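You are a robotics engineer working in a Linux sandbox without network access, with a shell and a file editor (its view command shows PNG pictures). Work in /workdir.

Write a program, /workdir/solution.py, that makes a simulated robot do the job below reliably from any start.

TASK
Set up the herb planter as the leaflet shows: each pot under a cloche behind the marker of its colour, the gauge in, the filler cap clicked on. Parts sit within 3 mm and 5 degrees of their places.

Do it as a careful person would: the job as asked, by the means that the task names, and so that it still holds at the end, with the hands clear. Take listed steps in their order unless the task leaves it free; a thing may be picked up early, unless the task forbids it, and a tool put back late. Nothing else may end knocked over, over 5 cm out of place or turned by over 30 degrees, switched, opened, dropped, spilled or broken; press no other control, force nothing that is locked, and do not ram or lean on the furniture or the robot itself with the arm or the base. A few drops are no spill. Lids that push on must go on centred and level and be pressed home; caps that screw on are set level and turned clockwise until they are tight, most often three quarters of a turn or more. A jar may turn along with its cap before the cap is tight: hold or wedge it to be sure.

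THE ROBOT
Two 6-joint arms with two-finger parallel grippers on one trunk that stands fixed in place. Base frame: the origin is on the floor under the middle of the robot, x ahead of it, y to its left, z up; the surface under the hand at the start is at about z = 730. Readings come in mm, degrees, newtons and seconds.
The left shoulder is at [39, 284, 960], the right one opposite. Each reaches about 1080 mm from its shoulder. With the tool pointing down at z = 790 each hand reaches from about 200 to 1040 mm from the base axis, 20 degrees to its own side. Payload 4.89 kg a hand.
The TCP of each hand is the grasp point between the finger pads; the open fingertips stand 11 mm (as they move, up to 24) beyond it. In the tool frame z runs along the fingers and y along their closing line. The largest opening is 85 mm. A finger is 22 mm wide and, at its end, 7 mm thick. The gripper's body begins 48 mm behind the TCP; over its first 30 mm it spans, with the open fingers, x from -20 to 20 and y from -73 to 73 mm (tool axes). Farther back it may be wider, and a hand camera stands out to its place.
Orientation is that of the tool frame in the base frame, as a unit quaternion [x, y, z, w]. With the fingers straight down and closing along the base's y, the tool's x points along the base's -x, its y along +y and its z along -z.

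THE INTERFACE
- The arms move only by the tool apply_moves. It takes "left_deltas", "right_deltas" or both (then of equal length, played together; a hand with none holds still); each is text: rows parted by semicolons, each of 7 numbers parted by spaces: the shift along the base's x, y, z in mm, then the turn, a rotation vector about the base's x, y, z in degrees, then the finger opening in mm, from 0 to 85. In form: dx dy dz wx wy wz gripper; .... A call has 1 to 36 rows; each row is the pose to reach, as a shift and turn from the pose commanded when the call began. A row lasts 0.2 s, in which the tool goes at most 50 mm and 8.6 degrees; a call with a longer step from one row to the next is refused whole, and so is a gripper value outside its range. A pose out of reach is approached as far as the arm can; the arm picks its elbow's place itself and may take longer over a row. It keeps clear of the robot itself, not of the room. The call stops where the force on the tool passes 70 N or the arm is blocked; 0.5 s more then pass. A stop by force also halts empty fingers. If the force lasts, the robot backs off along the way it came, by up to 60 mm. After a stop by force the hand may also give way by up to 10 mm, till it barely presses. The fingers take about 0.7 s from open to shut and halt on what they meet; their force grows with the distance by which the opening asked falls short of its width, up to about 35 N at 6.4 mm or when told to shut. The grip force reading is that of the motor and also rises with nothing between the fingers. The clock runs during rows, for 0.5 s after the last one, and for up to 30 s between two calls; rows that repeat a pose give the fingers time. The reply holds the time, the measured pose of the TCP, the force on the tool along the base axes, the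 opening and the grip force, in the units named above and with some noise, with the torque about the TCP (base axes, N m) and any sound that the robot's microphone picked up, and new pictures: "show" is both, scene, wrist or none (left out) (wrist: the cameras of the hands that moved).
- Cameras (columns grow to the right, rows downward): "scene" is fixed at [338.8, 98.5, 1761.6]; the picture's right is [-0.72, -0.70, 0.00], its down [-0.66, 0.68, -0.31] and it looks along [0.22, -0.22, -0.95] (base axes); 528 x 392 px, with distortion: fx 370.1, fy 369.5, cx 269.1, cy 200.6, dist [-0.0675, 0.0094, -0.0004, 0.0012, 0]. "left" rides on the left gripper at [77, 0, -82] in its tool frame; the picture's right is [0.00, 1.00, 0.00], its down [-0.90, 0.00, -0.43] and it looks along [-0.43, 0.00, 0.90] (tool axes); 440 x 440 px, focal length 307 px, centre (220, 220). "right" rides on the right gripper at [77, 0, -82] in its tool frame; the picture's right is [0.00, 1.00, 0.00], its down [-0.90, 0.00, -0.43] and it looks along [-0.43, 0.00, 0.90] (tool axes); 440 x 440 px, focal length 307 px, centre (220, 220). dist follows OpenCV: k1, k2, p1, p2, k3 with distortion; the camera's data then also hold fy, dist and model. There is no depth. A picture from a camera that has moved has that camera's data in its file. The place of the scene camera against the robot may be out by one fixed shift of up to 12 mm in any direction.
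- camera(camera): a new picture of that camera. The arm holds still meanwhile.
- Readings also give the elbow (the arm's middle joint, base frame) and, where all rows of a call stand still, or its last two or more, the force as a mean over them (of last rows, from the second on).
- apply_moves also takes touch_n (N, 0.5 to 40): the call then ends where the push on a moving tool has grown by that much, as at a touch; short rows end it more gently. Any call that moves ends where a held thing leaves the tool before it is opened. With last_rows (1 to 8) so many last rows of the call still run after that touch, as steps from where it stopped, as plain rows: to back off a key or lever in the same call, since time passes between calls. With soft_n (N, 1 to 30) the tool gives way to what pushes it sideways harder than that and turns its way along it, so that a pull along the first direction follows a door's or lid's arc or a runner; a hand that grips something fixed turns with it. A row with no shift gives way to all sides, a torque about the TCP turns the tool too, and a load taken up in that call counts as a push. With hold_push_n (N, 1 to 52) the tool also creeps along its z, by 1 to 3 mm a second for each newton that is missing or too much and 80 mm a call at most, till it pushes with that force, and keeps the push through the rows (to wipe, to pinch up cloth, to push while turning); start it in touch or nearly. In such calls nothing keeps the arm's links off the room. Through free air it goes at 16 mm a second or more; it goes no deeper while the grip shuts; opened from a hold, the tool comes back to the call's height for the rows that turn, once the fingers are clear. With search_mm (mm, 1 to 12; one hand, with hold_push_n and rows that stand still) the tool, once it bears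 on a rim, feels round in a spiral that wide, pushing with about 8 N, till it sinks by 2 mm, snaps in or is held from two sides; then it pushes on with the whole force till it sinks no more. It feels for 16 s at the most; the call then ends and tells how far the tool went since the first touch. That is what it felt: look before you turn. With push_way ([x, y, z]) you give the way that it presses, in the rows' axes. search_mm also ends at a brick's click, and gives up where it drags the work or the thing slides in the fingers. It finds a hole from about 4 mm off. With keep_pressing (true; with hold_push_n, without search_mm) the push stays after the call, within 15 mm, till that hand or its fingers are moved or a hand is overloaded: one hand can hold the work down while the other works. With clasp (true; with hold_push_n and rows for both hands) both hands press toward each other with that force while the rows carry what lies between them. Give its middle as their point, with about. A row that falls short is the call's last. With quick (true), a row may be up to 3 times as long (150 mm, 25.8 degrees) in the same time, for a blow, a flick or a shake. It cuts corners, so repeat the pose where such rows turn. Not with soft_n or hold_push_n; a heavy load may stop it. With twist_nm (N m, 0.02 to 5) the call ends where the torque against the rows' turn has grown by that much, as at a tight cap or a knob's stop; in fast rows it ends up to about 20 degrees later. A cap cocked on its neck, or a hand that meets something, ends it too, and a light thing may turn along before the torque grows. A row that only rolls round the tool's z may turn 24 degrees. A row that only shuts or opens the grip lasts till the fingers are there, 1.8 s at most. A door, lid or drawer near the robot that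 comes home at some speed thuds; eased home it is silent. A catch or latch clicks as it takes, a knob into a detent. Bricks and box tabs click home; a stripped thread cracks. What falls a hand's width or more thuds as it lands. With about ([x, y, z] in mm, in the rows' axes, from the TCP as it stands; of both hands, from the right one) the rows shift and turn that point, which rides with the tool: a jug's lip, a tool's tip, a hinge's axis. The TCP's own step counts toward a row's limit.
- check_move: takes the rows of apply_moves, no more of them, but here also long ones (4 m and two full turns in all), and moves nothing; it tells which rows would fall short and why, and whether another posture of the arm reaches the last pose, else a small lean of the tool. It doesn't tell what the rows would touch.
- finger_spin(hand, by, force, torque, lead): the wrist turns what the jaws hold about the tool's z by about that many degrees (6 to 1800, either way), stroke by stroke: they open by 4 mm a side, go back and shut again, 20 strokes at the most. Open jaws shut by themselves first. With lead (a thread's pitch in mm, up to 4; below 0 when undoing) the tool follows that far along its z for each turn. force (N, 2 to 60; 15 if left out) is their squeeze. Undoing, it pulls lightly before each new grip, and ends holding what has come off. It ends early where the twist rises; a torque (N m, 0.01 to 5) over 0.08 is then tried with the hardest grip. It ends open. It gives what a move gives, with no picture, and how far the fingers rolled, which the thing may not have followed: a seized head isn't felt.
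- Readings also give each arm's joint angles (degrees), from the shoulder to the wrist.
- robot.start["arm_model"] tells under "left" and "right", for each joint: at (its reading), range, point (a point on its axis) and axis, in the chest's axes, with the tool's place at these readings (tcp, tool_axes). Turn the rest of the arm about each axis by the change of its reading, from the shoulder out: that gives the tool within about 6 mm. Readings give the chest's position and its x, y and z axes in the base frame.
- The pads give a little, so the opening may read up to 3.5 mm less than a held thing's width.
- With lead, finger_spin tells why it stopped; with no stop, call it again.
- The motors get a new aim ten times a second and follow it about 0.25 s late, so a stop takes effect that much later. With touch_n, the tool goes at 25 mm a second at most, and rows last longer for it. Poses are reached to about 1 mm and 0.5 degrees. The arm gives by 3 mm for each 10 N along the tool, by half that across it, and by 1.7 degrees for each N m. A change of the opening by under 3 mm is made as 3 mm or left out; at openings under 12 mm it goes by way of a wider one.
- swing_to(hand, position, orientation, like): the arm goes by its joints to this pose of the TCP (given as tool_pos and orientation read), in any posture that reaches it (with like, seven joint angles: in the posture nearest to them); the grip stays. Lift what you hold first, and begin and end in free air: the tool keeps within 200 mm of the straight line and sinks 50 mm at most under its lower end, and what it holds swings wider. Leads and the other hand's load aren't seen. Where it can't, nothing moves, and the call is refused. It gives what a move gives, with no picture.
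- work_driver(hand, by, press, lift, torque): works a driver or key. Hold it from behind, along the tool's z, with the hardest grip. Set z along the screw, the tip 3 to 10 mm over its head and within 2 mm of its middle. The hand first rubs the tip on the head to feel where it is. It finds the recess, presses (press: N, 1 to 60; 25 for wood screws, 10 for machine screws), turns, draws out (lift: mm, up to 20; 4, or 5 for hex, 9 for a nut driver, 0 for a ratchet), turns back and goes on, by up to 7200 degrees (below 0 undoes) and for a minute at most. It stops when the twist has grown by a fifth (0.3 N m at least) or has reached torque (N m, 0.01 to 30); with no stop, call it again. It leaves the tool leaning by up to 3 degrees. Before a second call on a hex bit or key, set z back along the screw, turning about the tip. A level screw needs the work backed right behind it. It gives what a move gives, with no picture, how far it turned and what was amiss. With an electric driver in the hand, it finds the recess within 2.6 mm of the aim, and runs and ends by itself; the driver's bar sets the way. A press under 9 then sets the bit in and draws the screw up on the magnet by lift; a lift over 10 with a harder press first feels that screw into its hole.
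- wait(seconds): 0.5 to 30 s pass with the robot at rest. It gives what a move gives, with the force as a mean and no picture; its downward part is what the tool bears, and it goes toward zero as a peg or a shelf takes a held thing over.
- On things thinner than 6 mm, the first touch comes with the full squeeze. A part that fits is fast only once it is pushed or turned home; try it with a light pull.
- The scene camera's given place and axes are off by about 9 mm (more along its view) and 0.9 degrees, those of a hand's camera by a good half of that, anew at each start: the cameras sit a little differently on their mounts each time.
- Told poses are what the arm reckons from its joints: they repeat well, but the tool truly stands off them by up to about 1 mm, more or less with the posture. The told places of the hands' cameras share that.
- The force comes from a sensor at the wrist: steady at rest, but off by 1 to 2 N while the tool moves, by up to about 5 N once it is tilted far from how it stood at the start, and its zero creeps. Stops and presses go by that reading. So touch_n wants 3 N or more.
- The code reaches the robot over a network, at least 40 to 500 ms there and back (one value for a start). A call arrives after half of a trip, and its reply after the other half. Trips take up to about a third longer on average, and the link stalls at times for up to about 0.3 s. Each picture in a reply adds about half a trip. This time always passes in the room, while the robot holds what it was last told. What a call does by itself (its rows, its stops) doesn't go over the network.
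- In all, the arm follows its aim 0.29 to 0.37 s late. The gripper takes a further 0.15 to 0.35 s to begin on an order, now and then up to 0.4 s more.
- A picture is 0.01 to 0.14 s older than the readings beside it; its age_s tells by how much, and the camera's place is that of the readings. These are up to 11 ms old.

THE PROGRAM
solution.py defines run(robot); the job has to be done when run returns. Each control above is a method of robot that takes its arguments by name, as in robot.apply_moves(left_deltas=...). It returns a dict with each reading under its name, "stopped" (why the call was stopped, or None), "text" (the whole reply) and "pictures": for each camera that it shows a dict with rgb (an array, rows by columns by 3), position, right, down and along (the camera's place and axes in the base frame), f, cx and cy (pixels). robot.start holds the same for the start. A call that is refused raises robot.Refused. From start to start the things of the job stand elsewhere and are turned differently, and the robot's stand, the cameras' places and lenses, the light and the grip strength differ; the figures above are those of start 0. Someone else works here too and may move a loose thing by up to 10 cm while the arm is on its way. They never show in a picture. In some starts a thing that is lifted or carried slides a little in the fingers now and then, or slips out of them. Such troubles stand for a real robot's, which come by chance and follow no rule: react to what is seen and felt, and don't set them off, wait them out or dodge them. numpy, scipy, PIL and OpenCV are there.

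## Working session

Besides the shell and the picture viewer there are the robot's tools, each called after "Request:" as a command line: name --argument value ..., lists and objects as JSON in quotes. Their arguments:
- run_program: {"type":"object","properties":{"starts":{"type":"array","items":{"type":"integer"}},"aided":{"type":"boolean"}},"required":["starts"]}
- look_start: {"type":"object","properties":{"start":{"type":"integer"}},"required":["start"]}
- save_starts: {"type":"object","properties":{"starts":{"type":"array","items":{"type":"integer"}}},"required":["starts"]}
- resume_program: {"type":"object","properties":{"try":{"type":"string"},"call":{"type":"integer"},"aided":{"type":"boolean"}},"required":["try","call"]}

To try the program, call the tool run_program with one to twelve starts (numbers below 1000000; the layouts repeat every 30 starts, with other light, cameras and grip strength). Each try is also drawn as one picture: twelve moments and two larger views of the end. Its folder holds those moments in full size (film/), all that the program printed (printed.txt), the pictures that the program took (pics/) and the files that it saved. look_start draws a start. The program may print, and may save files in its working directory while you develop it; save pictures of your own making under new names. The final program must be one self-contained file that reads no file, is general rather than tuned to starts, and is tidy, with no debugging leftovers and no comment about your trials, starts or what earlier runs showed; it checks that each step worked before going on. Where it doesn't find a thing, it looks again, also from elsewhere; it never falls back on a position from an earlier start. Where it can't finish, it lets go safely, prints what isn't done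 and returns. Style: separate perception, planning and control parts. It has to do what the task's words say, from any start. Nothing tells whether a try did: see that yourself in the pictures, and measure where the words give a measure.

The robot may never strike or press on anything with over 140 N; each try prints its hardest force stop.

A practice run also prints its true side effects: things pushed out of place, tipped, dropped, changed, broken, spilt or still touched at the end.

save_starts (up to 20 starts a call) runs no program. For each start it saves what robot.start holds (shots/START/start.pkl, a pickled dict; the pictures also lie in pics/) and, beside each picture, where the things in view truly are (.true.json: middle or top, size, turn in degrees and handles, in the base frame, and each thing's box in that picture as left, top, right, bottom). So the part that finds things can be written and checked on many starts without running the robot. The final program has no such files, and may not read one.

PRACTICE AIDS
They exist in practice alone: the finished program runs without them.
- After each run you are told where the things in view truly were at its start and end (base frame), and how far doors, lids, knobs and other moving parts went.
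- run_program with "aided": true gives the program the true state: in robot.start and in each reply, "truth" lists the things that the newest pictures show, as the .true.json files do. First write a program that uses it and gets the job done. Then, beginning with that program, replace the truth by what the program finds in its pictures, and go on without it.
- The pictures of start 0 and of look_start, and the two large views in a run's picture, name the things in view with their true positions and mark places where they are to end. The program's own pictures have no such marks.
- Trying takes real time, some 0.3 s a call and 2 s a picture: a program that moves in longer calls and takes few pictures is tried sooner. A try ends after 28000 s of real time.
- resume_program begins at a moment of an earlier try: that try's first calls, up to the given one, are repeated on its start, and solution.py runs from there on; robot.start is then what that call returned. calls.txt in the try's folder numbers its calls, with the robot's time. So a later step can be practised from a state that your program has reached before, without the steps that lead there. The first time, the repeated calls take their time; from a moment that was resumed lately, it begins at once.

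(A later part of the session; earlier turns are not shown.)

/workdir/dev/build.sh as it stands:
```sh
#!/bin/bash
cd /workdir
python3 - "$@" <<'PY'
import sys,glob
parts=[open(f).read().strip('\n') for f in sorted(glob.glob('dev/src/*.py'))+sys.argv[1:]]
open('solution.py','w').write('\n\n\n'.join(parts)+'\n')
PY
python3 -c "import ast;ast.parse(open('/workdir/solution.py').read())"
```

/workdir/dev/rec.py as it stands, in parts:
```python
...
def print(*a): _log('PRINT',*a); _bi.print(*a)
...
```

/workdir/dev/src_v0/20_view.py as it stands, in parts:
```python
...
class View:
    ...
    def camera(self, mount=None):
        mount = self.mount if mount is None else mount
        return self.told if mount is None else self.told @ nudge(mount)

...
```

```bash
cd /workdir && cat dev/src/10_model.py
```

```text
# =============================================================================
# The kit and the hand, by their dimensions
# =============================================================================

TABLE_Z = 730.0
BOARD_Z = TABLE_Z + 10.0
HERB_COLOURS = ("red", "yellow", "blue")

# A part's frame lies in the middle of its foot. The deck's lies in the middle
# of its top face, with the filler neck toward +x and the rail toward -y.
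HALF_LENGTH, HALF_WIDTH, CORNER = 145.0, 55.0, 22.0
TROUGH_HEIGHT, TROUGH_WALL = 58.0, 6.0
DECK_PLATE, DECK_LIP = 4.0, 7.0
HOLE_X, HOLE_Y, HOLE_RADIUS = (-92.0, -16.0, 60.0), 10.0, 25.5
NECK, NECK_TOP, CAP_TOP = (117.0, 22.0), 12.0, 16.6
SOCKET, SOCKET_TOP = (117.0, -20.0), 8.0
RAIL_X, RAIL_Y, RAIL_TOP = (-118.0, 86.0), -42.0, 16.0


def planter_outline(z):
    return rounded_rectangle(HALF_LENGTH, HALF_WIDTH, CORNER, z)


def rail_outline(z):
    return rectangle(RAIL_X, (RAIL_Y - 6.0, RAIL_Y + 6.0), z)


def on_its_side(middle, slope=0.0):
    """The frame of a part that lies along x, with this point of its axis at the origin."""
    return turn(y=90 - slope) @ turn(z=90) @ shift(z=-middle)


def upside_down(height):
    return shift(z=height) @ turn(x=180)


@dataclass(eq=False)
class Posture:
    """A way in which a part rests, described in a level frame."""
    section: list       # outlines of the level cut by which it is sought from above
    symmetry: float     # the turn after which it looks the same; 0 for any turn
    grip: tuple         # where the fingertips go; they close along y
    width: float        # what then lies between them
    rest: float = 0.0   # the level frame's height over the ground
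    frame: np.ndarray = field(default_factory=shift)    # the part's own frame
    on_edge: bool = False                               # whether it has to be pushed flat before it is taken
    slack: tuple = (0,)                                 # shifts along x from which fits begin, lest they miss its ends

    @property
    def lying(self):
        return abs(self.frame[2, 2]) < 0.9


def marker_on_edge(slant, rest, span):
    """The posture of a marker that has toppled in its own plane; the level frame lies in the middle of its plate."""
    return Posture([rectangle(span, (-2.5, 2.5))], 360, (0, 0, 11 - rest), 3, rest,
                   frame=turn(y=slant) @ shift(z=-26), on_edge=True)


@dataclass(eq=False)
class Kind:
    """A sort of part: how it looks, what room it takes and how it is handled."""
    pieces: list        # solids in the part's own colour; the first still shows when the part is in
    bulk: list          # outlines that a hand has to keep clear of
    entry: float        # its height over its seat when it starts to go in
    upright: Posture
    fallen: tuple = ()  # the postures in which it may rest after a fall, the nearest to upright first
    holder: tuple = ()  # outlines of the rack or stand in which it waits
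    black: tuple = ()   # its black solids
    clear: tuple = ()   # its transparent solids
    marks: tuple = ()   # level edges within its outline, each with the cue that is bright above it
    mouth: tuple = ()   # the same for its underside, each with the cue that is bright inside it
    large: bool = False

    @property
    def postures(self):
        return [self.upright, *self.fallen]

    @property
    def solids(self):
        return [*self.pieces, *self.black]


TROUGH = Kind(
    pieces=[Solid(planter_outline(0), planter_outline(TROUGH_HEIGHT))],
    bulk=[planter_outline(TROUGH_HEIGHT), planter_outline(TROUGH_HEIGHT / 2)], entry=0, large=True,
    upright=Posture([planter_outline(TROUGH_HEIGHT)], 180, (0, TROUGH_WALL / 2 - HALF_WIDTH, 32), TROUGH_WALL))
DECK = Kind(
    pieces=[Solid(planter_outline(-DECK_PLATE), planter_outline(0))],
    bulk=[planter_outline(0), rail_outline(RAIL_TOP), ring(11.2, NECK_TOP, NECK), ring(9.5, SOCKET_TOP, SOCKET)],
    entry=DECK_LIP, large=True,
    upright=Posture([planter_outline(0), *(ring(HOLE_RADIUS, 0, (x, HOLE_Y)) for x in HOLE_X)],
                    360, (0, RAIL_Y, 2.5), 12, rest=DECK_PLATE + DECK_LIP))
CAP = Kind(
    pieces=[lathe((14.8, 0), (14.8, 15.7), (14.0, CAP_TOP))],
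    mouth=((ring(11.2, -0.6), "dark"),),
    bulk=[ring(15, CAP_TOP), ring(15, 6)], entry=NECK_TOP,
    upright=Posture([ring(14, 14)], 0, (0, 0, 3), 30),
    fallen=(Posture([rectangle((-8, 8), (-14, 14))], 360, (0, 0, -6), 30, rest=14.8, frame=on_its_side(8.3)),
            Posture([ring(14, 14)], 0, (0, 0, 3), 30, frame=upside_down(CAP_TOP))))
POT = Kind(
    pieces=[lathe((28.2, 41.7), (28.2, 54.2), (27.5, 55.8), (26, 56.4)), lathe((19.4, 0), (25, 42))],
    marks=((ring(25.9, 55.6), "dark"),),
    bulk=[ring(12, 56), ring(28, 56), ring(28, 42), ring(22, 20)], entry=42,
    upright=Posture([ring(28.5, 53), ring(24, 53)], 0, (0, 0, 44.5), 56),
    fallen=(Posture([mirrored([(24, 28), (13, 28), (-28, 19)])], 360, (19, 0, -2), 56,
                    rest=24.4, frame=on_its_side(28, slope=12)),
            Posture([ring(26, 14)], 0, (0, 0, 4), 56, frame=upside_down(56.4))))
MARKER = Kind(
    pieces=[box((-17, 17), (-1.5, 1.5), (15, 37)),
            Solid(*(rectangle((-x, x), (-1.5, 1.5), z) for x, z in ((3.5, 0), (6, 2.5), (6, 15))))],
    bulk=[rectangle((-17, 17), (-1.5, 1.5), z) for z in (37, 20)], entry=15,
    holder=(rectangle((-26, 26), (-6, 6), 14),),
    upright=Posture([rectangle((-16, 16), (-2.5, 2.5), 27)], 180, (0, 0, 18), 3, rest=1, slack=(0, -8, 8)),
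    fallen=(Posture([mirrored([(15, 17), (-7, 17), (-7, 6), (-22, 6)], 1.5)], 360, (4, 0, -2.1), 34,
                    rest=1.5, frame=on_its_side(22)),
            marker_on_edge(48, 20, (-15, 15)), marker_on_edge(90, 17, (-25, 11)), marker_on_edge(180, 11, (-16, 16))))
GAUGE = Kind(
    pieces=[lathe((7.3, 59), (7.3, 84), (6.3, 86), (4.5, 87))],
    black=(lathe((9, 55.5), (9, 59)), lathe((3.6, 0), (4.65, 1.5), (4.65, 55.5))),
    marks=tuple((ring(7.3, z), "white") for z in (59.0, 64.6, 72.8, 81.1)),
    bulk=[ring(7.5, 87), ring(7.5, 73), ring(9, 59), ring(5, 40), ring(5, 20), ring(5, 2)], entry=55.5,
    holder=(ring(13, 30), ring(13, 10)),
    upright=Posture([ring(7.5, 80)], 0, (0, 0, 63), 14.5),
    fallen=(Posture([rectangle((-14, 14), (-7, 7))], 360, (-37, 0, -8), 9.3,
                    rest=10, frame=on_its_side(73, slope=4.4)),))
CLOCHE = Kind(
    pieces=[lathe((9, 66), (9, 75), (8.2, 76))],
    clear=(lathe((32, 0), *((32 * np.cos(arc), 35 + 26.5 * np.sin(arc)) for arc in np.radians(range(0, 90, 10)))),),
    bulk=[ring(9, 76), ring(14, 64), ring(24, 56), ring(32.5, 42), ring(32.5, 20), ring(32.5, 5)], entry=14,
    upright=Posture([ring(8.5, 73)], 0, (0, 0, 66), 18),
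    fallen=(Posture([ring(7.5)], 360, (-41, 0, 20), 65, rest=10.5, frame=on_its_side(71, slope=-34)),))


@dataclass(eq=False)
class Thing:
    """One of the parts, with what is known of it."""
    name: str
    kind: Kind
    colour: str
    place: np.ndarray = None        # its seat, in the frame of the part that takes it
    pose: np.ndarray = None         # where it rests; None while it is lost or in a hand
    posture: Posture = None
    last_seen: np.ndarray = None    # the point near which a lost thing is sought first
    handled: bool = False           # whether a hand has had it, so that it may have fallen
    askew: bool = False             # whether it rests in none of its postures, so that its pose is rough
    done: bool = False              # whether it sits in its seat

    @property
    def lost(self):
        return self.pose is None or self.last_seen is not None

    @property
    def fallen(self):
        return self.posture in self.kind.fallen

    @property
    def level_frame(self):
        return self.pose @ inv(self.posture.frame)

    def points(self, outlines):
        return apply(self.pose, np.vstack([resample(outline, 4.0)[0] for outline in outlines]))


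DOWN = np.diag([-1.0, 1.0, -1.0, 1.0])
MOUNT = shift(77.0, 0.0, -81.6) @ turn(y=-25.48) @ turn(z=90.0)
FULL_OPENING, PAD_HALF = 85.0, 11.0


def tip_reach(gap):
    """How far the fingertips stand beyond the TCP at this opening."""
    link = 57.15
    return -32.9 + link * np.sqrt(1 - ((gap / 2 - 5.5) / link) ** 2)


def finger_boxes(gap):
    """Boxes in the tool frame that hold the fingers, each as its lowest and highest corner."""
    tip, half = tip_reach(gap), gap / 2
    one_side = [((-11, half, tip - 8), (11, half + 7, tip)),
                ((-11, half, tip - 38), (11, half + 13, tip - 8)),
                ((-19.5, half + 1, tip - 56), (19.5, half + 34, tip - 35)),
                ((-19.5, min(half, 6), -95), (19.5, min(half + 46, 73), tip - 56))]
    other_side = [((low[0], -high[1], low[2]), (high[0], -low[1], high[2])) for low, high in one_side]
    return np.array(one_side + other_side, float)


BODY_BOXES = np.array([((-20, -42, -80), (20, 42, -48)), ((-38, -38, -200), (38, 38, -72)),
                       ((-58, -22, -115), (-35, 22, -72)), ((68, -17, -112), (106, 17, -73))], float)


def hand_boxes(gap):
    return np.vstack([finger_boxes(gap), BODY_BOXES])


def hand_points(gap):
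    """Points all through the hand, in the tool frame."""
    return np.vstack([list(itertools.product(*(np.linspace(low, high, int((high - low) / 6) + 2)
                                               for low, high in corners.T))) for corners in hand_boxes(gap)])
```

```bash
cd /workdir && cat > solution.py <<'E'
def run(robot):
    print(robot.start["text"][:1500])
    for k in range(4):
        o = robot.camera(camera="scene")
        print(o.get("time"), [(t["name"], t["centre"], t["tilt"]) for t in o.get("truth", [])])
    print(robot.wait(seconds=1)["text"][:600])
E
```

```text
(no output)
```

Request:
resume_program --try "029_start202" --call 458 --aided true

```text
start 202: the program ran to its end; ended at 744 s after 5 calls; force stops 0; side effects: pl tab parsley on the floor; pl bell is still touched; picture: runs/030_start202/film.png
truly, at the start (base frame, mm): planter trough middle [727.0, -253.0, 759.0], turned -128.0 degrees; planter deck middle [795.0, 0.0, 753.0], turned 0.0 degrees; red basil pot middle [909.0, -491.0, 768.0], turned 95.0 degrees; red basil marker middle [723.0, 122.0, 759.0], turned 0.0 degrees; cloche middle [700.0, -605.0, 778.0], turned -90.0 degrees; yellow chives pot middle [700.0, -495.0, 768.0], turned -90.0 degrees; yellow chives marker middle [768.0, 122.0, 759.0], turned 0.0 degrees; cloche middle [795.0, -605.0, 778.0], turned -90.0 degrees; blue parsley pot middle [795.0, -495.0, 768.0], turned -90.0 degrees; blue parsley marker middle [678.0, 122.0, 759.0], turned 0.0 degrees; cloche middle [890.0, -605.0, 778.0], turned -90.0 degrees; water gauge middle [835.0, 122.0, 783.0], turned -90.0 degrees; filler cap middle [905.0, 122.0, 748.0], turned -90.0 degrees; planter deck board middle [795.0,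 50.0, 750.0], turned -90.0 degrees
truly, at the end (base frame, mm): planter trough middle [489.0, -13.0, 759.0], turned -95.0 degrees; planter deck middle [489.0, -14.0, 794.0], turned -95.0 degrees; red basil pot middle [508.0, 76.0, 778.0], turned 123.0 degrees; red basil marker middle [477.0, 124.0, 793.0], turned 116.0 degrees; cloche middle [509.0, 75.0, 835.0], turned -31.0 degrees; yellow chives pot middle [500.0, 1.0, 778.0], turned -21.0 degrees; yellow chives marker middle [594.0, -88.0, 731.0], turned -125.0 degrees; cloche middle [795.0, -605.0, 778.0], turned -90.0 degrees; blue parsley pot middle [933.0, -121.0, 755.0], turned -81.0 degrees; blue parsley marker middle [325.0, -216.0, 1.0], turned 90.0 degrees; cloche middle [890.0, -605.0, 778.0], turned -90.0 degrees; water gauge middle [459.0, -129.0, 788.0], turned -31.0 degrees; filler cap middle [500.0, -132.0, 801.0], turned -109.0 degrees; planter deck board middle [795.0, 50.0, 750.0], turned -90.0 degrees
rough', [499.0, -19.0, 759.0], 0), ('planter deck', [498.0, -18.0, 795.0], 0), ('red basil pot', [508.0, 73.0, 778.0], 0), ('red basil marker', [455.0, 73.0, 811.0], 0), ('cloche', [508.0, 74.0, 830.0], 1), ('yellow chives pot', [505.0, -1.0, 782.0], 9), ('yellow chives marker', [456.0, -3.0, 812.0], 1), ('cloche', [795.0, -605.0, 778.0], 0), ('blue parsley pot', [515.0, -78.0, 805.0], 43), ('blue parsley marker', [403.0, -79.0, 753.0], 136), ('cloche', [890.0, -605.0, 778.0], 0), ('water gauge', [479.0, -136.0, 789.0], 2), ('filler cap', [521.0, -135.0, 801.0], 0), ('planter deck board', [795.0, 50.0, 750.0], 0)]
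None [('planter trough', [499.0, -19.0, 759.0], 0), ('planter deck', [499.0, -19.0, 794.0], 0), ('red basil pot', [508.0, 73.0, 778.0], 0), ('red basil marker', [456.0, 73.0, 811.0], 0), ('cloche', [508.0, 74.0, 830.0], 1), ('yellow chives pot', [509.0, -3.0, 778.0], 0), ('yellow chives marker', [457.0, -4.0, 812.0], 1), ('cloche', [795.0, -605.0, 778.0], 0), ('blue parsley pot', [508.0, -78.0, 791.0], 15), ('blue parsley marker', [366.0, -60.0, 734.0], 110), ('cloche', [890.0, -605.0, 778.0], 0), ('water gauge', [480.0, -137.0, 789.0], 0), ('filler cap', [522.0, -136.0, 801.0], 0), ('planter deck board', [795.0, 50.0, 750.0], 0)]
None [('planter trough', [499.0, -18.0, 759.0], 0), ('planter deck', [498.0, -19.0, 794.0], 0), ('red basil pot', [508.0, 73.0, 778.0], 0), ('red basil marker', [456.0, 73.0, 811.0], 2), ('cloche', [508.0, 74.0, 831.0], 0), ('yellow chives pot', [508.0, -5.0, 787.0], 18), ('yellow chives marker', [457.0, -3.0, 812.0], 3), ('cloche', [795.0, -605.0, 778.0], 0), ('blue parsley pot', [509.0, -78.0, 778.0], 0), ('blue parsley marker', [302.0, -50.0, 553.0], 76), ('cloche', [890.0, -605.0, 778.0], 0), ('water gauge', [479.0, -137.0, 789.0], 1), ('filler cap', [521.0, -136.0, 801.0], 0), ('planter deck board', [795.0, 50.0, 750.0], 0)]
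time: 744.0
left_tool_pos: [419.7, 569.9, 1019.5]
left_orientation: [-0.001, 1.0, 0.001, 0.002]
left_contact_force: [0.4, 0.1, 0.0]
left_mean force: [0.43, -0.08, -0.03]
left_torque: [-0.01, 0.07, 0.0]
left_finger_gap: 85.3
left_finger_force: 0.0
left_joint angles: [-42.8, -15.3, 0.0, 121.4, 106.3, 89.9, -42.7]
left_elbow: [-17.1, 339.0, 1369.8]
right_tool_pos: [509.0, 74.3, 882.0]
right_orientation: [-0.391, 0.92, 0.003, -0.003]
right_contact_force: [-0.3, 0.0, -0.4]
right_mean force: [-0.44, 0.21, 0.05]
right_torque: [0.0, -0.04, -0.01]
right_finger_gap: 17.6
right_finger_force: 40.7
right_j
```

```bash
cd /workdir && cat runs/030_start202/printed.txt | cut -c1-1200; ls runs/030_start202 runs/030_start202/film runs/030_start202/pics | tail -40
```

```text
time: 741.7
left_tool_pos: [419.7, 569.9, 1019.5]
left_orientation: [-0.001, 1.0, 0.001, 0.002]
left_contact_force: [0.4, -0.1, 0.1]
left_torque: [0.01, 0.05, 0.0]
left_finger_gap: 85.3
left_finger_force: 0.0
left_joint angles: [-42.8, -15.3, 0.0, 121.4, 106.3, 89.9, -42.7]
left_elbow: [-17.1, 339.0, 1369.8]
right_tool_pos: [509.2, 74.3, 882.7]
right_orientation: [-0.391, 0.92, 0.003, -0.002]
right_contact_force: [1.5, -0.6, 4.4]
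right_torque: [0.12, 0.12, 0.01]
right_finger_gap: 17.6
right_finger_force: 41.9
right_joint angles: [36.0, 30.8, 0.0, 89.8, 120.5, 89.7, -10.0]
right_elbow: [231.9, -285.9, 1325.1]
right joints allow a turn about the tool's z of: [180.0, -160.0]
chest position: [0.0, -0.1, 960.0]
chest axes: [[1.0, 0.0, 0.0], [0.0, 1.0, 0.0], [0.0, 0.0, 1.0]]
stopped in row 8 (right hand): the force on the tool changed by as much as was asked; the commanded pose now lies on the row's line, as far along as the tool got
None [('planter trough', [499.0, -19.0, 759.0], 0), ('planter deck', [499.0, -18.0, 794.0], 0), ('red basil pot', [508.0, 74.0, 778.0], 0), ('red basil marker', [456.0, 74.0, 812.0], 1), ('cloche', [508.0, 74.0, 831.0], 1), ('yellow chives pot', [509.0, -3.0, 779.0], 1), ('yellow chives marker', [456.0, -3.0, 812.0], 1), ('cloche', [795.0, -605.0, 778.0], 0), ('blue parsley pot', [523.0, -74.0, 812.0], 44), ('blue parsley marker', [446.0, -79.0, 824.0], 31), ('cloche', [890.0, -605.0, 778.0], 0), ('water gauge', [480.0, -135.0, 790.0], 6), ('filler cap', [522.0, -135.0, 801.0], 0), ('planter deck board', [795.0, 50.0, 750.0], 0)]
None [('planter trough', [499.0, -19.0, 759.0], 0), ('planter deck', [498.0, -18.0, 795.0], 0), ('red basil pot', [508.0, 73.0, 778.0], 0), ('red basil marker', [455.0, 73.0, 811.0], 0), ('cloche', [508.0, 74.0, 830.0], 1), ('yellow chives pot', [505.0, -1.0, 782.0], 9), ('yellow chives marker', [456.0, -3.0, 812.0], 1), ('cloche', [795.0, -605.0, 778.0], 0), ('blue parsley pot', [515.0, -78.0, 805.0], 43), ('blue parsley marker', [403.0, -79.0, 753.0], 136), ('cloche', [890.0, -605.0, 778.0], 0), ('water gauge', [479.0, -136.0, 789.0], 2), ('filler cap', [521.0, -135.0, 801.0], 0), ('planter deck board', [795.0, 50.0, 750.0], 0)]
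None [('planter trough', [499.0, -19.0, 759.0], 0), ('planter deck', [499.0, -19.0, 794.0], 0), ('red basil pot', [508.0, 73.0, 778.0], 0), ('red basil marker', [456.0, 73.0, 811.0], 0), ('cloche', [508.0, 74.0, 830.0], 1), ('yellow chives pot', [509.0, -3.0, 778.0], 0), ('yellow chives marker', [457.0, -4.0, 812.0], 1), ('cloche', [795.0, -605.0, 778.0], 0), ('blue parsley pot', [508.0, -78.0, 791.0], 15), ('blue parsley marker', [366.0, -60.0, 734.0], 110), ('cloche', [890.0, -605.0, 778.0], 0), ('water gauge', [480.0, -137.0, 789.0], 0), ('filler cap', [522.0, -136.0, 801.0], 0), ('planter deck board', [795.0, 50.0, 750.0], 0)]
None [('planter trough', [499.0, -18.0, 759.0], 0), ('planter deck', [498.0, -19.0, 794.0], 0), ('red basil pot', [508.0, 73.0, 778.0], 0), ('red basil marker', [456.0, 73.0, 811.0], 2), ('cloche', [508.0, 74.0, 831.0], 0), ('yellow chives pot', [508.0, -5.0, 787.0], 18), ('yellow chives marker', [457.0, -3.0, 812.0], 3), ('cloche', [795.0, -605.0, 778.0], 0), ('blue parsley pot', [509.0, -78.0, 778.0], 0), ('blue parsley marker', [302.0, -50.0, 553.0], 76), ('cloche', [890.0, -605.0, 778.0], 0), ('water gauge', [479.0, -137.0, 789.0], 1), ('filler cap', [521.0, -136.0, 801.0], 0), ('planter deck board', [795.0, 50.0, 750.0], 0)]
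time: 744.0
left_tool_pos: [419.7, 569.9, 1019.5]
left_orientation: [-0.001, 1.0, 0.001, 0.002]
left_contact_force: [0.4, 0.1, 0.0]
left_mean force: [0.43, -0.08, -0.03]
left_torque: [-0.01, 0.07, 0.0]
left_finger_gap: 85.3
left_finger_force: 0.0
left_joint angles: [-42.8, -15.3, 0.0, 121.4, 106.3, 89.9, -42.7]
left_elbow: [-17.1, 339.0, 1369.8]
right_tool_pos: [509.0, 74.3, 882.0]
right_orientation: [-0.391, 0.92, 0.003, -0.003]
right_contact_force: [-0.3, 0.0, -0.4]
right_mean force: [-0.44, 0.21, 0.05]
right_torque: [0.0, -0.04, -0.01]
right_finger_gap: 17.6
right_finger_force: 40.7
right_j
runs/030_start202:
calls.txt
film
film.png
pics
printed.txt
solution.py

runs/030_start202/film:
00_0s.png
01_43s.png
02_82s.png
03_120s.png
04_170s.png
05_240s.png
06_297s.png
07_410s.png
08_564s.png
09_695s.png
10_742s.png
11_744s.png

runs/030_start202/pics:
511_scene.json
511_scene.png
512_scene.json
512_scene.png
513_scene.json
513_scene.png
514_scene.json
514_scene.png
```

```bash
cd /workdir && cat > solution.py <<'E'
import numpy as np
def state(robot):
    o = robot.camera(camera="scene")
    return " | ".join("%s %s t%s" % (t["name"].split()[0][:3]+t["name"].split()[-1][:3], [round(c,1) for c in t["centre"]], t["tilt"]) for t in o["truth"] if t["centre"][0] < 650 and t["name"] not in ("filler cap","planter trough"))
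def run(robot):
    print(robot.start["right_tool_pos"], state(robot))
    for k in range(14):
        o = robot.apply_moves(right_deltas="0 0 -0.5 0 0 0 0; 0 0 -0.5 0 0 0 0;0 0 -0.5 0 0 0 0;0 0 -0.5 0 0 0 0")
        print(o["right_tool_pos"][2], o.get("right_mean force"), o["right_finger_force"], state(robot))
E
```

```text
(no output)
```

Request:
resume_program --try "029_start202" --call 457 --aided true

```text
start 202: the program ran to its end; ended at 763 s after 29 calls; force stops 0; side effects: pl bell is still touched; picture: runs/031_start202/film.png
truly, at the start (base frame, mm): planter trough middle [727.0, -253.0, 759.0], turned -128.0 degrees; planter deck middle [795.0, 0.0, 753.0], turned 0.0 degrees; red basil pot middle [909.0, -491.0, 768.0], turned 95.0 degrees; red basil marker middle [723.0, 122.0, 759.0], turned 0.0 degrees; cloche middle [700.0, -605.0, 778.0], turned -90.0 degrees; yellow chives pot middle [700.0, -495.0, 768.0], turned -90.0 degrees; yellow chives marker middle [768.0, 122.0, 759.0], turned 0.0 degrees; cloche middle [795.0, -605.0, 778.0], turned -90.0 degrees; blue parsley pot middle [795.0, -495.0, 768.0], turned -90.0 degrees; blue parsley marker middle [678.0, 122.0, 759.0], turned 0.0 degrees; cloche middle [890.0, -605.0, 778.0], turned -90.0 degrees; water gauge middle [835.0, 122.0, 783.0], turned -90.0 degrees; filler cap middle [905.0, 122.0, 748.0], turned -90.0 degrees; planter deck board middle [795.0, 50.0, 750.0], turned -90.0 degrees
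truly, at the end (base frame, mm): planter trough middle [499.0, -19.0, 759.0], turned -89.0 degrees; planter deck middle [500.0, -18.0, 794.0], turned -89.0 degrees; red basil pot middle [509.0, 75.0, 778.0], turned 126.0 degrees; red basil marker middle [457.0, 74.0, 811.0], turned -89.0 degrees; cloche middle [509.0, 74.0, 830.0], turned -29.0 degrees; yellow chives pot middle [510.0, -2.0, 778.0], turned -44.0 degrees; yellow chives marker middle [458.0, -3.0, 811.0], turned -90.0 degrees; cloche middle [795.0, -605.0, 778.0], turned -90.0 degrees; blue parsley pot middle [511.0, -78.0, 778.0], turned -52.0 degrees; blue parsley marker middle [459.0, -78.0, 811.0], turned -89.0 degrees; cloche middle [890.0, -605.0, 778.0], turned -90.0 degrees; water gauge middle [482.0, -135.0, 788.0], turned -104.0 degrees; filler cap middle [523.0, -135.0, 801.0], turned -104.0 degrees; planter deck board middle [795.0, 50.0, 750.0], turned -90.0 degrees
1.0] t0 | yelpot [509.0, -2.0, 778.0] t0 | yelmar [458.0, -3.0, 811.0] t0 | blupot [511.0, -78.0, 778.0] t0 | blumar [459.0, -78.0, 811.0] t0 | watgau [482.0, -135.0, 788.0] t0
882.5 [-0.88, -0.41, 0.15] 41.0 pladec [500.0, -18.0, 794.0] t0 | redpot [509.0, 75.0, 778.0] t0 | redmar [457.0, 74.0, 811.0] t0 | cloclo [508.0, 74.0, 830.0] t0 | yelpot [509.0, -2.0, 778.0] t0 | yelmar [458.0, -3.0, 811.0] t0 | blupot [511.0, -78.0, 778.0] t0 | blumar [459.0, -78.0, 811.0] t0 | watgau [482.0, -135.0, 788.0] t0
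882.5 [-0.85, -0.37, 0.12] 40.8 pladec [500.0, -18.0, 794.0] t0 | redpot [509.0, 75.0, 778.0] t0 | redmar [457.0, 74.0, 811.0] t0 | cloclo [508.0, 74.0, 830.0] t0 | yelpot [509.0, -2.0, 778.0] t0 | yelmar [458.0, -3.0, 811.0] t0 | blupot [511.0, -78.0, 778.0] t0 | blumar [459.0, -78.0, 811.0] t0 | watgau [482.0, -135.0, 788.0] t0
882.4 [-1.24, -0.71, 2.76] 40.9 pladec [500.0, -18.0, 794.0] t0 | redpot [509.0, 75.0, 778.0] t0 | redmar [457.0, 74.0, 811.0] t0 | cloclo [508.0, 74.0, 830.0] t0 | yelpot [510.0, -2.0, 778.0] t0 | yelmar [458.0, -3.0, 811.0] t0 | blupot [511.0, -78.0, 778.0] t0 | blumar [459.0, -78.0, 811.0] t0 | watgau [482.0, -135.0, 788.0] t0
882.4 [-1.19, -0.59, 3.03] 40.9 pladec [500.0, -18.0, 794.0] t0 | redpot [509.0, 75.0, 778.0] t0 | redmar [457.0, 74.0, 811.0] t0 | cloclo [508.0, 74.0, 830.0] t0 | yelpot [510.0, -2.0, 778.0] t0 | yelmar [458.0, -3.0, 811.0] t0 | blupot [511.0, -78.0, 778.0] t0 | blumar [459.0, -78.0, 811.0] t0 | watgau [482.0, -135.0, 788.0] t0
882.4 [-1.52, -0.54, 5.22] 40.2 pladec [500.0, -18.0, 794.0] t0 | redpot [509.0, 75.0, 778.0] t0 | redmar [457.0, 74.0, 811.0] t0 | cloclo [509.0, 74.0, 830.0] t0 | yelpot [510.0, -2.0, 778.0] t0 | yelmar [458.0, -3.0, 811.0] t0 | blupot [511.0, -78.0, 778.0] t0 | blumar [459.0, -78.0, 811.0] t0 | watgau [482.0, -135.0, 788.0] t0
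882.4 [-1.05, -0.59, 5.3] 41.1 pladec [500.0, -18.0, 794.0] t0 | redpot [509.0, 75.0, 778.0] t0 | redmar [457.0, 74.0, 811.0] t0 | cloclo [509.0, 74.0, 830.0] t0 | yelpot [510.0, -2.0, 778.0] t0 | yelmar [458.0, -3.0, 811.0] t0 | blupot [511.0, -78.0, 778.0] t0 | blumar [459.0, -78.0, 811.0] t0 | watgau [482.0, -135.0, 788.0] t0
882.4 [-1.51, -0.98, 7.37] 40.3 pladec [500.0, -18.0, 794.0] t0 | redpot [509.0, 75.0, 778.0] t0 | redmar [457.0, 74.0, 811.0] t0 | cloclo [509.0, 74.0, 830.0] t0 | yelpot [510.0, -2.0, 778.0] t0 | yelmar [458.0, -3.0, 811.0] t0 | blupot [511.0, -78.0, 778.0] t0 | blumar [459.0, -78.0, 811.0] t0 | watgau [482.0, -135.0, 788.0] t0
```

```bash
cd /workdir && cat runs/031_start202/printed.txt | sed 's/\.0//g' | cut -c1-420
```

```text
[509, 74.2, 886.9] pladec [500, -18, 794] t0 | redpot [509, 75, 778] t0 | redmar [457, 74, 811] t0 | cloclo [508, 74, 835] t0 | yelpot [509, -2, 778] t0 | yelmar [458, -3, 811] t0 | blupot [511, -78, 778] t0 | blumar [459, -78, 811] t0 | watgau [482, -135, 788] t0
885.6 [-0.57, -0.58, 0.2] 40.7 pladec [500, -18, 794] t0 | redpot [509, 75, 778] t0 | redmar [457, 74, 811] t0 | cloclo [508, 74, 833] t0 | yelpot [509, -2, 778] t0 | yelmar [458, -3, 811] t0 | blupot [511, -78, 778] t0 | blumar [459, -78, 811] t0 | watgau [482, -135, 788] t0
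885.6 [-0.58, -0.62, 0.21] 40.5 pladec [500, -18, 794] t0 | redpot [509, 75, 778] t0 | redmar [457, 74, 811] t0 | cloclo [508, 74, 833] t0 | yelpot [509, -2, 778] t0 | yelmar [458, -3, 811] t0 | blupot [511, -78, 778] t0 | blumar [459, -78, 811] t0 | watgau [482, -135, 788] t0
885.6 [-0.57, -0.6, 0.25] 40.9 pladec [500, -18, 794] t0 | redpot [509, 75, 778] t0 | redmar [457, 74, 811] t0 | cloclo [508, 74, 833] t0 | yelpot [509, -2, 778] t0 | yelmar [458, -3, 811] t0 | blupot [511, -78, 778] t0 | blumar [459, -78, 811] t0 | watgau [482, -135, 788] t0
884.5 [-0.39, -0.5, 0.27] 40.8 pladec [500, -18, 794] t0 | redpot [509, 75, 778] t0 | redmar [457, 74, 811] t0 | cloclo [508, 74, 832] t0 | yelpot [509, -2, 778] t0 | yelmar [458, -3, 811] t0 | blupot [511, -78, 778] t0 | blumar [459, -78, 811] t0 | watgau [482, -135, 788] t0
884.5 [-0.38, -0.49, 0.3] 40.8 pladec [500, -18, 794] t0 | redpot [509, 75, 778] t0 | redmar [457, 74, 811] t0 | cloclo [508, 74, 832] t0 | yelpot [509, -2, 778] t0 | yelmar [458, -3, 811] t0 | blupot [511, -78, 778] t0 | blumar [459, -78, 811] t0 | watgau [482, -135, 788] t0
883.4 [-13, -0.77, 0.35] 41.2 pladec [500, -18, 794] t0 | redpot [509, 75, 778] t0 | redmar [457, 74, 811] t0 | cloclo [508, 74, 831] t0 | yelpot [509, -2, 778] t0 | yelmar [458, -3, 811] t0 | blupot [511, -78, 778] t0 | blumar [459, -78, 811] t0 | watgau [482, -135, 788] t0
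883.4 [-11, -0.79, 0.34] 41 pladec [500, -18, 794] t0 | redpot [509, 75, 778] t0 | redmar [457, 74, 811] t0 | cloclo [508, 74, 831] t0 | yelpot [509, -2, 778] t0 | yelmar [458, -3, 811] t0 | blupot [511, -78, 778] t0 | blumar [459, -78, 811] t0 | watgau [482, -135, 788] t0
882.5 [-0.88, -0.41, 0.15] 41 pladec [500, -18, 794] t0 | redpot [509, 75, 778] t0 | redmar [457, 74, 811] t0 | cloclo [508, 74, 830] t0 | yelpot [509, -2, 778] t0 | yelmar [458, -3, 811] t0 | blupot [511, -78, 778] t0 | blumar [459, -78, 811] t0 | watgau [482, -135, 788] t0
882.5 [-0.85, -0.37, 0.12] 40.8 pladec [500, -18, 794] t0 | redpot [509, 75, 778] t0 | redmar [457, 74, 811] t0 | cloclo [508, 74, 830] t0 | yelpot [509, -2, 778] t0 | yelmar [458, -3, 811] t0 | blupot [511, -78, 778] t0 | blumar [459, -78, 811] t0 | watgau [482, -135, 788] t0
882.4 [-1.24, -0.71, 2.76] 40.9 pladec [500, -18, 794] t0 | redpot [509, 75, 778] t0 | redmar [457, 74, 811] t0 | cloclo [508, 74, 830] t0 | yelpot [510, -2, 778] t0 | yelmar [458, -3, 811] t0 | blupot [511, -78, 778] t0 | blumar [459, -78, 811] t0 | watgau [482, -135, 788] t0
882.4 [-1.19, -0.59, 33] 40.9 pladec [500, -18, 794] t0 | redpot [509, 75, 778] t0 | redmar [457, 74, 811] t0 | cloclo [508, 74, 830] t0 | yelpot [510, -2, 778] t0 | yelmar [458, -3, 811] t0 | blupot [511, -78, 778] t0 | blumar [459, -78, 811] t0 | watgau [482, -135, 788] t0
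882.4 [-1.52, -0.54, 5.22] 40.2 pladec [500, -18, 794] t0 | redpot [509, 75, 778] t0 | redmar [457, 74, 811] t0 | cloclo [509, 74, 830] t0 | yelpot [510, -2, 778] t0 | yelmar [458, -3, 811] t0 | blupot [511, -78, 778] t0 | blumar [459, -78, 811] t0 | watgau [482, -135, 788] t0
882.4 [-15, -0.59, 5.3] 41.1 pladec [500, -18, 794] t0 | redpot [509, 75, 778] t0 | redmar [457, 74, 811] t0 | cloclo [509, 74, 830] t0 | yelpot [510, -2, 778] t0 | yelmar [458, -3, 811] t0 | blupot [511, -78, 778] t0 | blumar [459, -78, 811] t0 | watgau [482, -135, 788] t0
882.4 [-1.51, -0.98, 7.37] 40.3 pladec [500, -18, 794] t0 | redpot [509, 75, 778] t0 | redmar [457, 74, 811] t0 | cloclo [509, 74, 830] t0 | yelpot [510, -2, 778] t0 | yelmar [458, -3, 811] t0 | blupot [511, -78, 778] t0 | blumar [459, -78, 811] t0 | watgau [482, -135, 788] t0
```

```bash
cd /workdir && cat > solution.py <<'E'
import numpy as np
def state(robot):
    o = robot.camera(camera="scene")
    return {t["name"]: np.r_[t["centre"], t["tilt"], t["yaw"]] for t in o["truth"] if t["centre"][0] < 650 and t["name"] != "cloche"}
def rows(ds): return "; ".join("%.3f %.3f %.3f 0 0 0 0" % tuple(d) for d in ds)
def run(robot):
    rng = np.random.default_rng(0)
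    p0 = np.array(robot.start["right_tool_pos"]); s0 = state(robot)
    for k in range(60):
        depth = 14.5 + rng.uniform(0, 1)
        n = int(np.ceil(depth))
        o = robot.apply_moves(right_deltas=rows([(0, 0, -depth * (i + 1) / n) for i in range(n)]), touch_n=4.0)
        s = state(robot)
        ch = {n[:12]: (s[n] - s0[n]).round().astype(int).tolist() for n in s if n in s0 and np.abs(s[n] - s0[n]).max() > 1.5}
        print(k, o["right_tool_pos"], o["right_contact_force"], o["right_torque"], (o["stopped"] or "")[:17], ch)
        s0 = s
        if any(np.abs(v[:4]).max() > 20 for v in ch.values()): return
        d = p0 + np.r_[rng.uniform(-0.5, 0.5, 2), rng.uniform(0, 1)] - o["right_tool_pos"]
        robot.apply_moves(right_deltas=rows([(0, 0, d[2]), d, d]))
E
```

```text
(no output)
```

Request:
resume_program --try "029_start202" --call 457 --aided true

```text
start 202: the program ran to its end; ended at 974 s after 181 calls; force stops 0; side effects: pl bell is still touched; picture: runs/032_start202/film.png
truly, at the start (base frame, mm): planter trough middle [727.0, -253.0, 759.0], turned -128.0 degrees; planter deck middle [795.0, 0.0, 753.0], turned 0.0 degrees; red basil pot middle [909.0, -491.0, 768.0], turned 95.0 degrees; red basil marker middle [723.0, 122.0, 759.0], turned 0.0 degrees; cloche middle [700.0, -605.0, 778.0], turned -90.0 degrees; yellow chives pot middle [700.0, -495.0, 768.0], turned -90.0 degrees; yellow chives marker middle [768.0, 122.0, 759.0], turned 0.0 degrees; cloche middle [795.0, -605.0, 778.0], turned -90.0 degrees; blue parsley pot middle [795.0, -495.0, 768.0], turned -90.0 degrees; blue parsley marker middle [678.0, 122.0, 759.0], turned 0.0 degrees; cloche middle [890.0, -605.0, 778.0], turned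 -90.0 degrees; water gauge middle [835.0, 122.0, 783.0], turned -90.0 degrees; filler cap middle [905.0, 122.0, 748.0], turned -90.0 degrees; planter deck board middle [795.0, 50.0, 750.0], turned -90.0 degrees
truly, at the end (base frame, mm): planter trough middle [499.0, -19.0, 759.0], turned -89.0 degrees; planter deck middle [500.0, -18.0, 794.0], turned -89.0 degrees; red basil pot middle [508.0, 74.0, 778.0], turned 126.0 degrees; red basil marker middle [457.0, 74.0, 811.0], turned -89.0 degrees; cloche middle [508.0, 74.0, 836.0], turned -31.0 degrees; yellow chives pot middle [510.0, -2.0, 778.0], turned -44.0 degrees; yellow chives marker middle [458.0, -3.0, 811.0], turned -90.0 degrees; cloche middle [795.0, -605.0, 778.0], turned -90.0 degrees; blue parsley pot middle [511.0, -78.0, 778.0], turned -52.0 degrees; blue parsley marker middle [459.0, -78.0, 811.0], turned -89.0 degrees; cloche middle [890.0, -605.0, 778.0], turned -90.0 degrees; water gauge middle [482.0, -135.0, 788.0], turned -104.0 degrees; filler cap middle [523.0, -135.0, 801.0], turned -104.0 degrees; planter deck board middle [795.0, 50.0, 750.0], turned -90.0 degrees; sprouter tray board middle [700.0, 149.0, 500.0], turned -90.0 degrees

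30 [508.4, 74.3, 881.7] [-0.4, -1.0, 1.0] [0.11, -0.07, 0.0] stopped in row 8  {}
31 [509.5, 74.7, 881.9] [-1.2, -0.7, 0.1] [0.09, -0.2, 0.01] stopped in row 9  {}
32 [509.2, 74.8, 881.9] [-0.6, -0.9, 0.2] [0.12, -0.12, 0.0] stopped in row 9  {}
33 [508.4, 73.8, 881.9] [-1.2, -0.9, 0.5] [0.12, -0.19, 0.0] stopped in row 9  {}
34 [508.4, 74.4, 881.8] [-0.7, -0.9, 0.4] [0.12, -0.14, 0.02] stopped in row 9  {}
35 [509.9, 74.4, 881.7] [-1.4, -0.3, 0.2] [0.02, -0.21, 0.0] stopped in row 9  {}
36 [508.9, 75.3, 881.7] [-1.5, -0.4, 0.3] [0.04, -0.22, -0.01] stopped in row 9  {}
37 [509.6, 73.2, 881.8] [-1.1, -0.6, 0.4] [0.07, -0.18, -0.01] stopped in row 10 {}
38 [508.9, 73.7, 881.7] [-0.9, -0.9, -0.3] [0.1, -0.16, -0.01] stopped in row 10 {}
39 [509.8, 73.6, 881.7] [-1.0, -0.8, -0.1] [0.1, -0.16, -0.02] stopped in row 10 {}
40 [508.1, 75.1, 881.8] [-1.7, -0.5, 0.0] [0.06, -0.27, -0.02] stopped in row 9  {}
41 [508.8, 74.6, 881.7] [-0.8, -1.0, -0.1] [0.12, -0.13, -0.01] stopped in row 10 {}
42 [509.4, 73.6, 881.7] [-1.2, -0.7, -0.3] [0.11, -0.2, -0.01] stopped in row 10 {}
43 [509.1, 73.6, 881.6] [-1.4, -1.1, -0.4] [0.15, -0.2, -0.02] stopped in row 10 {}
44 [508.2, 74.4, 881.5] [-1.1, -1.4, 0.1] [0.17, -0.16, 0.0] stopped in row 10 {}
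45 [509.8, 75.0, 881.8] [-1.7, -0.9, 0.1] [0.12, -0.26, -0.01] stopped in row 10 {}
46 [508.5, 73.6, 881.7] [-1.0, -0.7, 0.1] [0.09, -0.18, -0.02] stopped in row 10 {}
47 [508.9, 74.5, 881.8] [-1.4, -1.1, 0.6] [0.13, -0.2, 0.0] stopped in row 10 {}
48 [508.3, 73.8, 881.7] [-0.9, -0.7, 0.0] [0.1, -0.14, 0.0] stopped in row 9  {}
49 [509.1, 74.6, 881.8] [-1.2, -1.2, -0.1] [0.14, -0.19, -0.03] stopped in row 9  {}
50 [508.9, 75.0, 881.6] [-1.2, -1.3, -0.2] [0.18, -0.19, 0.0] stopped in row 9  {}
51 [509.4, 74.1, 881.5] [-1.5, -0.7, -0.1] [0.07, -0.24, -0.01] stopped in row 9  {}
52 [508.3, 74.6, 881.5] [-0.9, -0.9, -0.6] [0.12, -0.13, -0.01] stopped in row 9  {}
53 [509.3, 73.8, 881.7] [-0.9, -1.2, -0.3] [0.15, -0.15, -0.01] stopped in row 9  {}
54 [509.5, 74.2, 881.6] [-1.3, -1.0, -0.2] [0.11, -0.2, 0.01] stopped in row 10 {}
55 [509.4, 74.2, 881.8] [-0.5, -0.7, 0.3] [0.11, -0.13, 0.0] stopped in row 10 {}
56 [507.9, 74.0, 881.7] [-0.9, -0.8, -0.4] [0.1, -0.16, 0.01] stopped in row 9  {}
57 [509.1, 74.3, 881.7] [-1.7, -1.4, -0.1] [0.19, -0.25, 0.0] stopped in row 9  {}
58 [509.0, 74.4, 881.8] [-1.0, -0.9, -0.4] [0.1, -0.19, 0.01] stopped in row 10 {}
59 [509.7, 73.6, 881.5] [-1.2, -1.0, 0.3] [0.09, -0.16, -0.01] stopped in row 9  {}
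```

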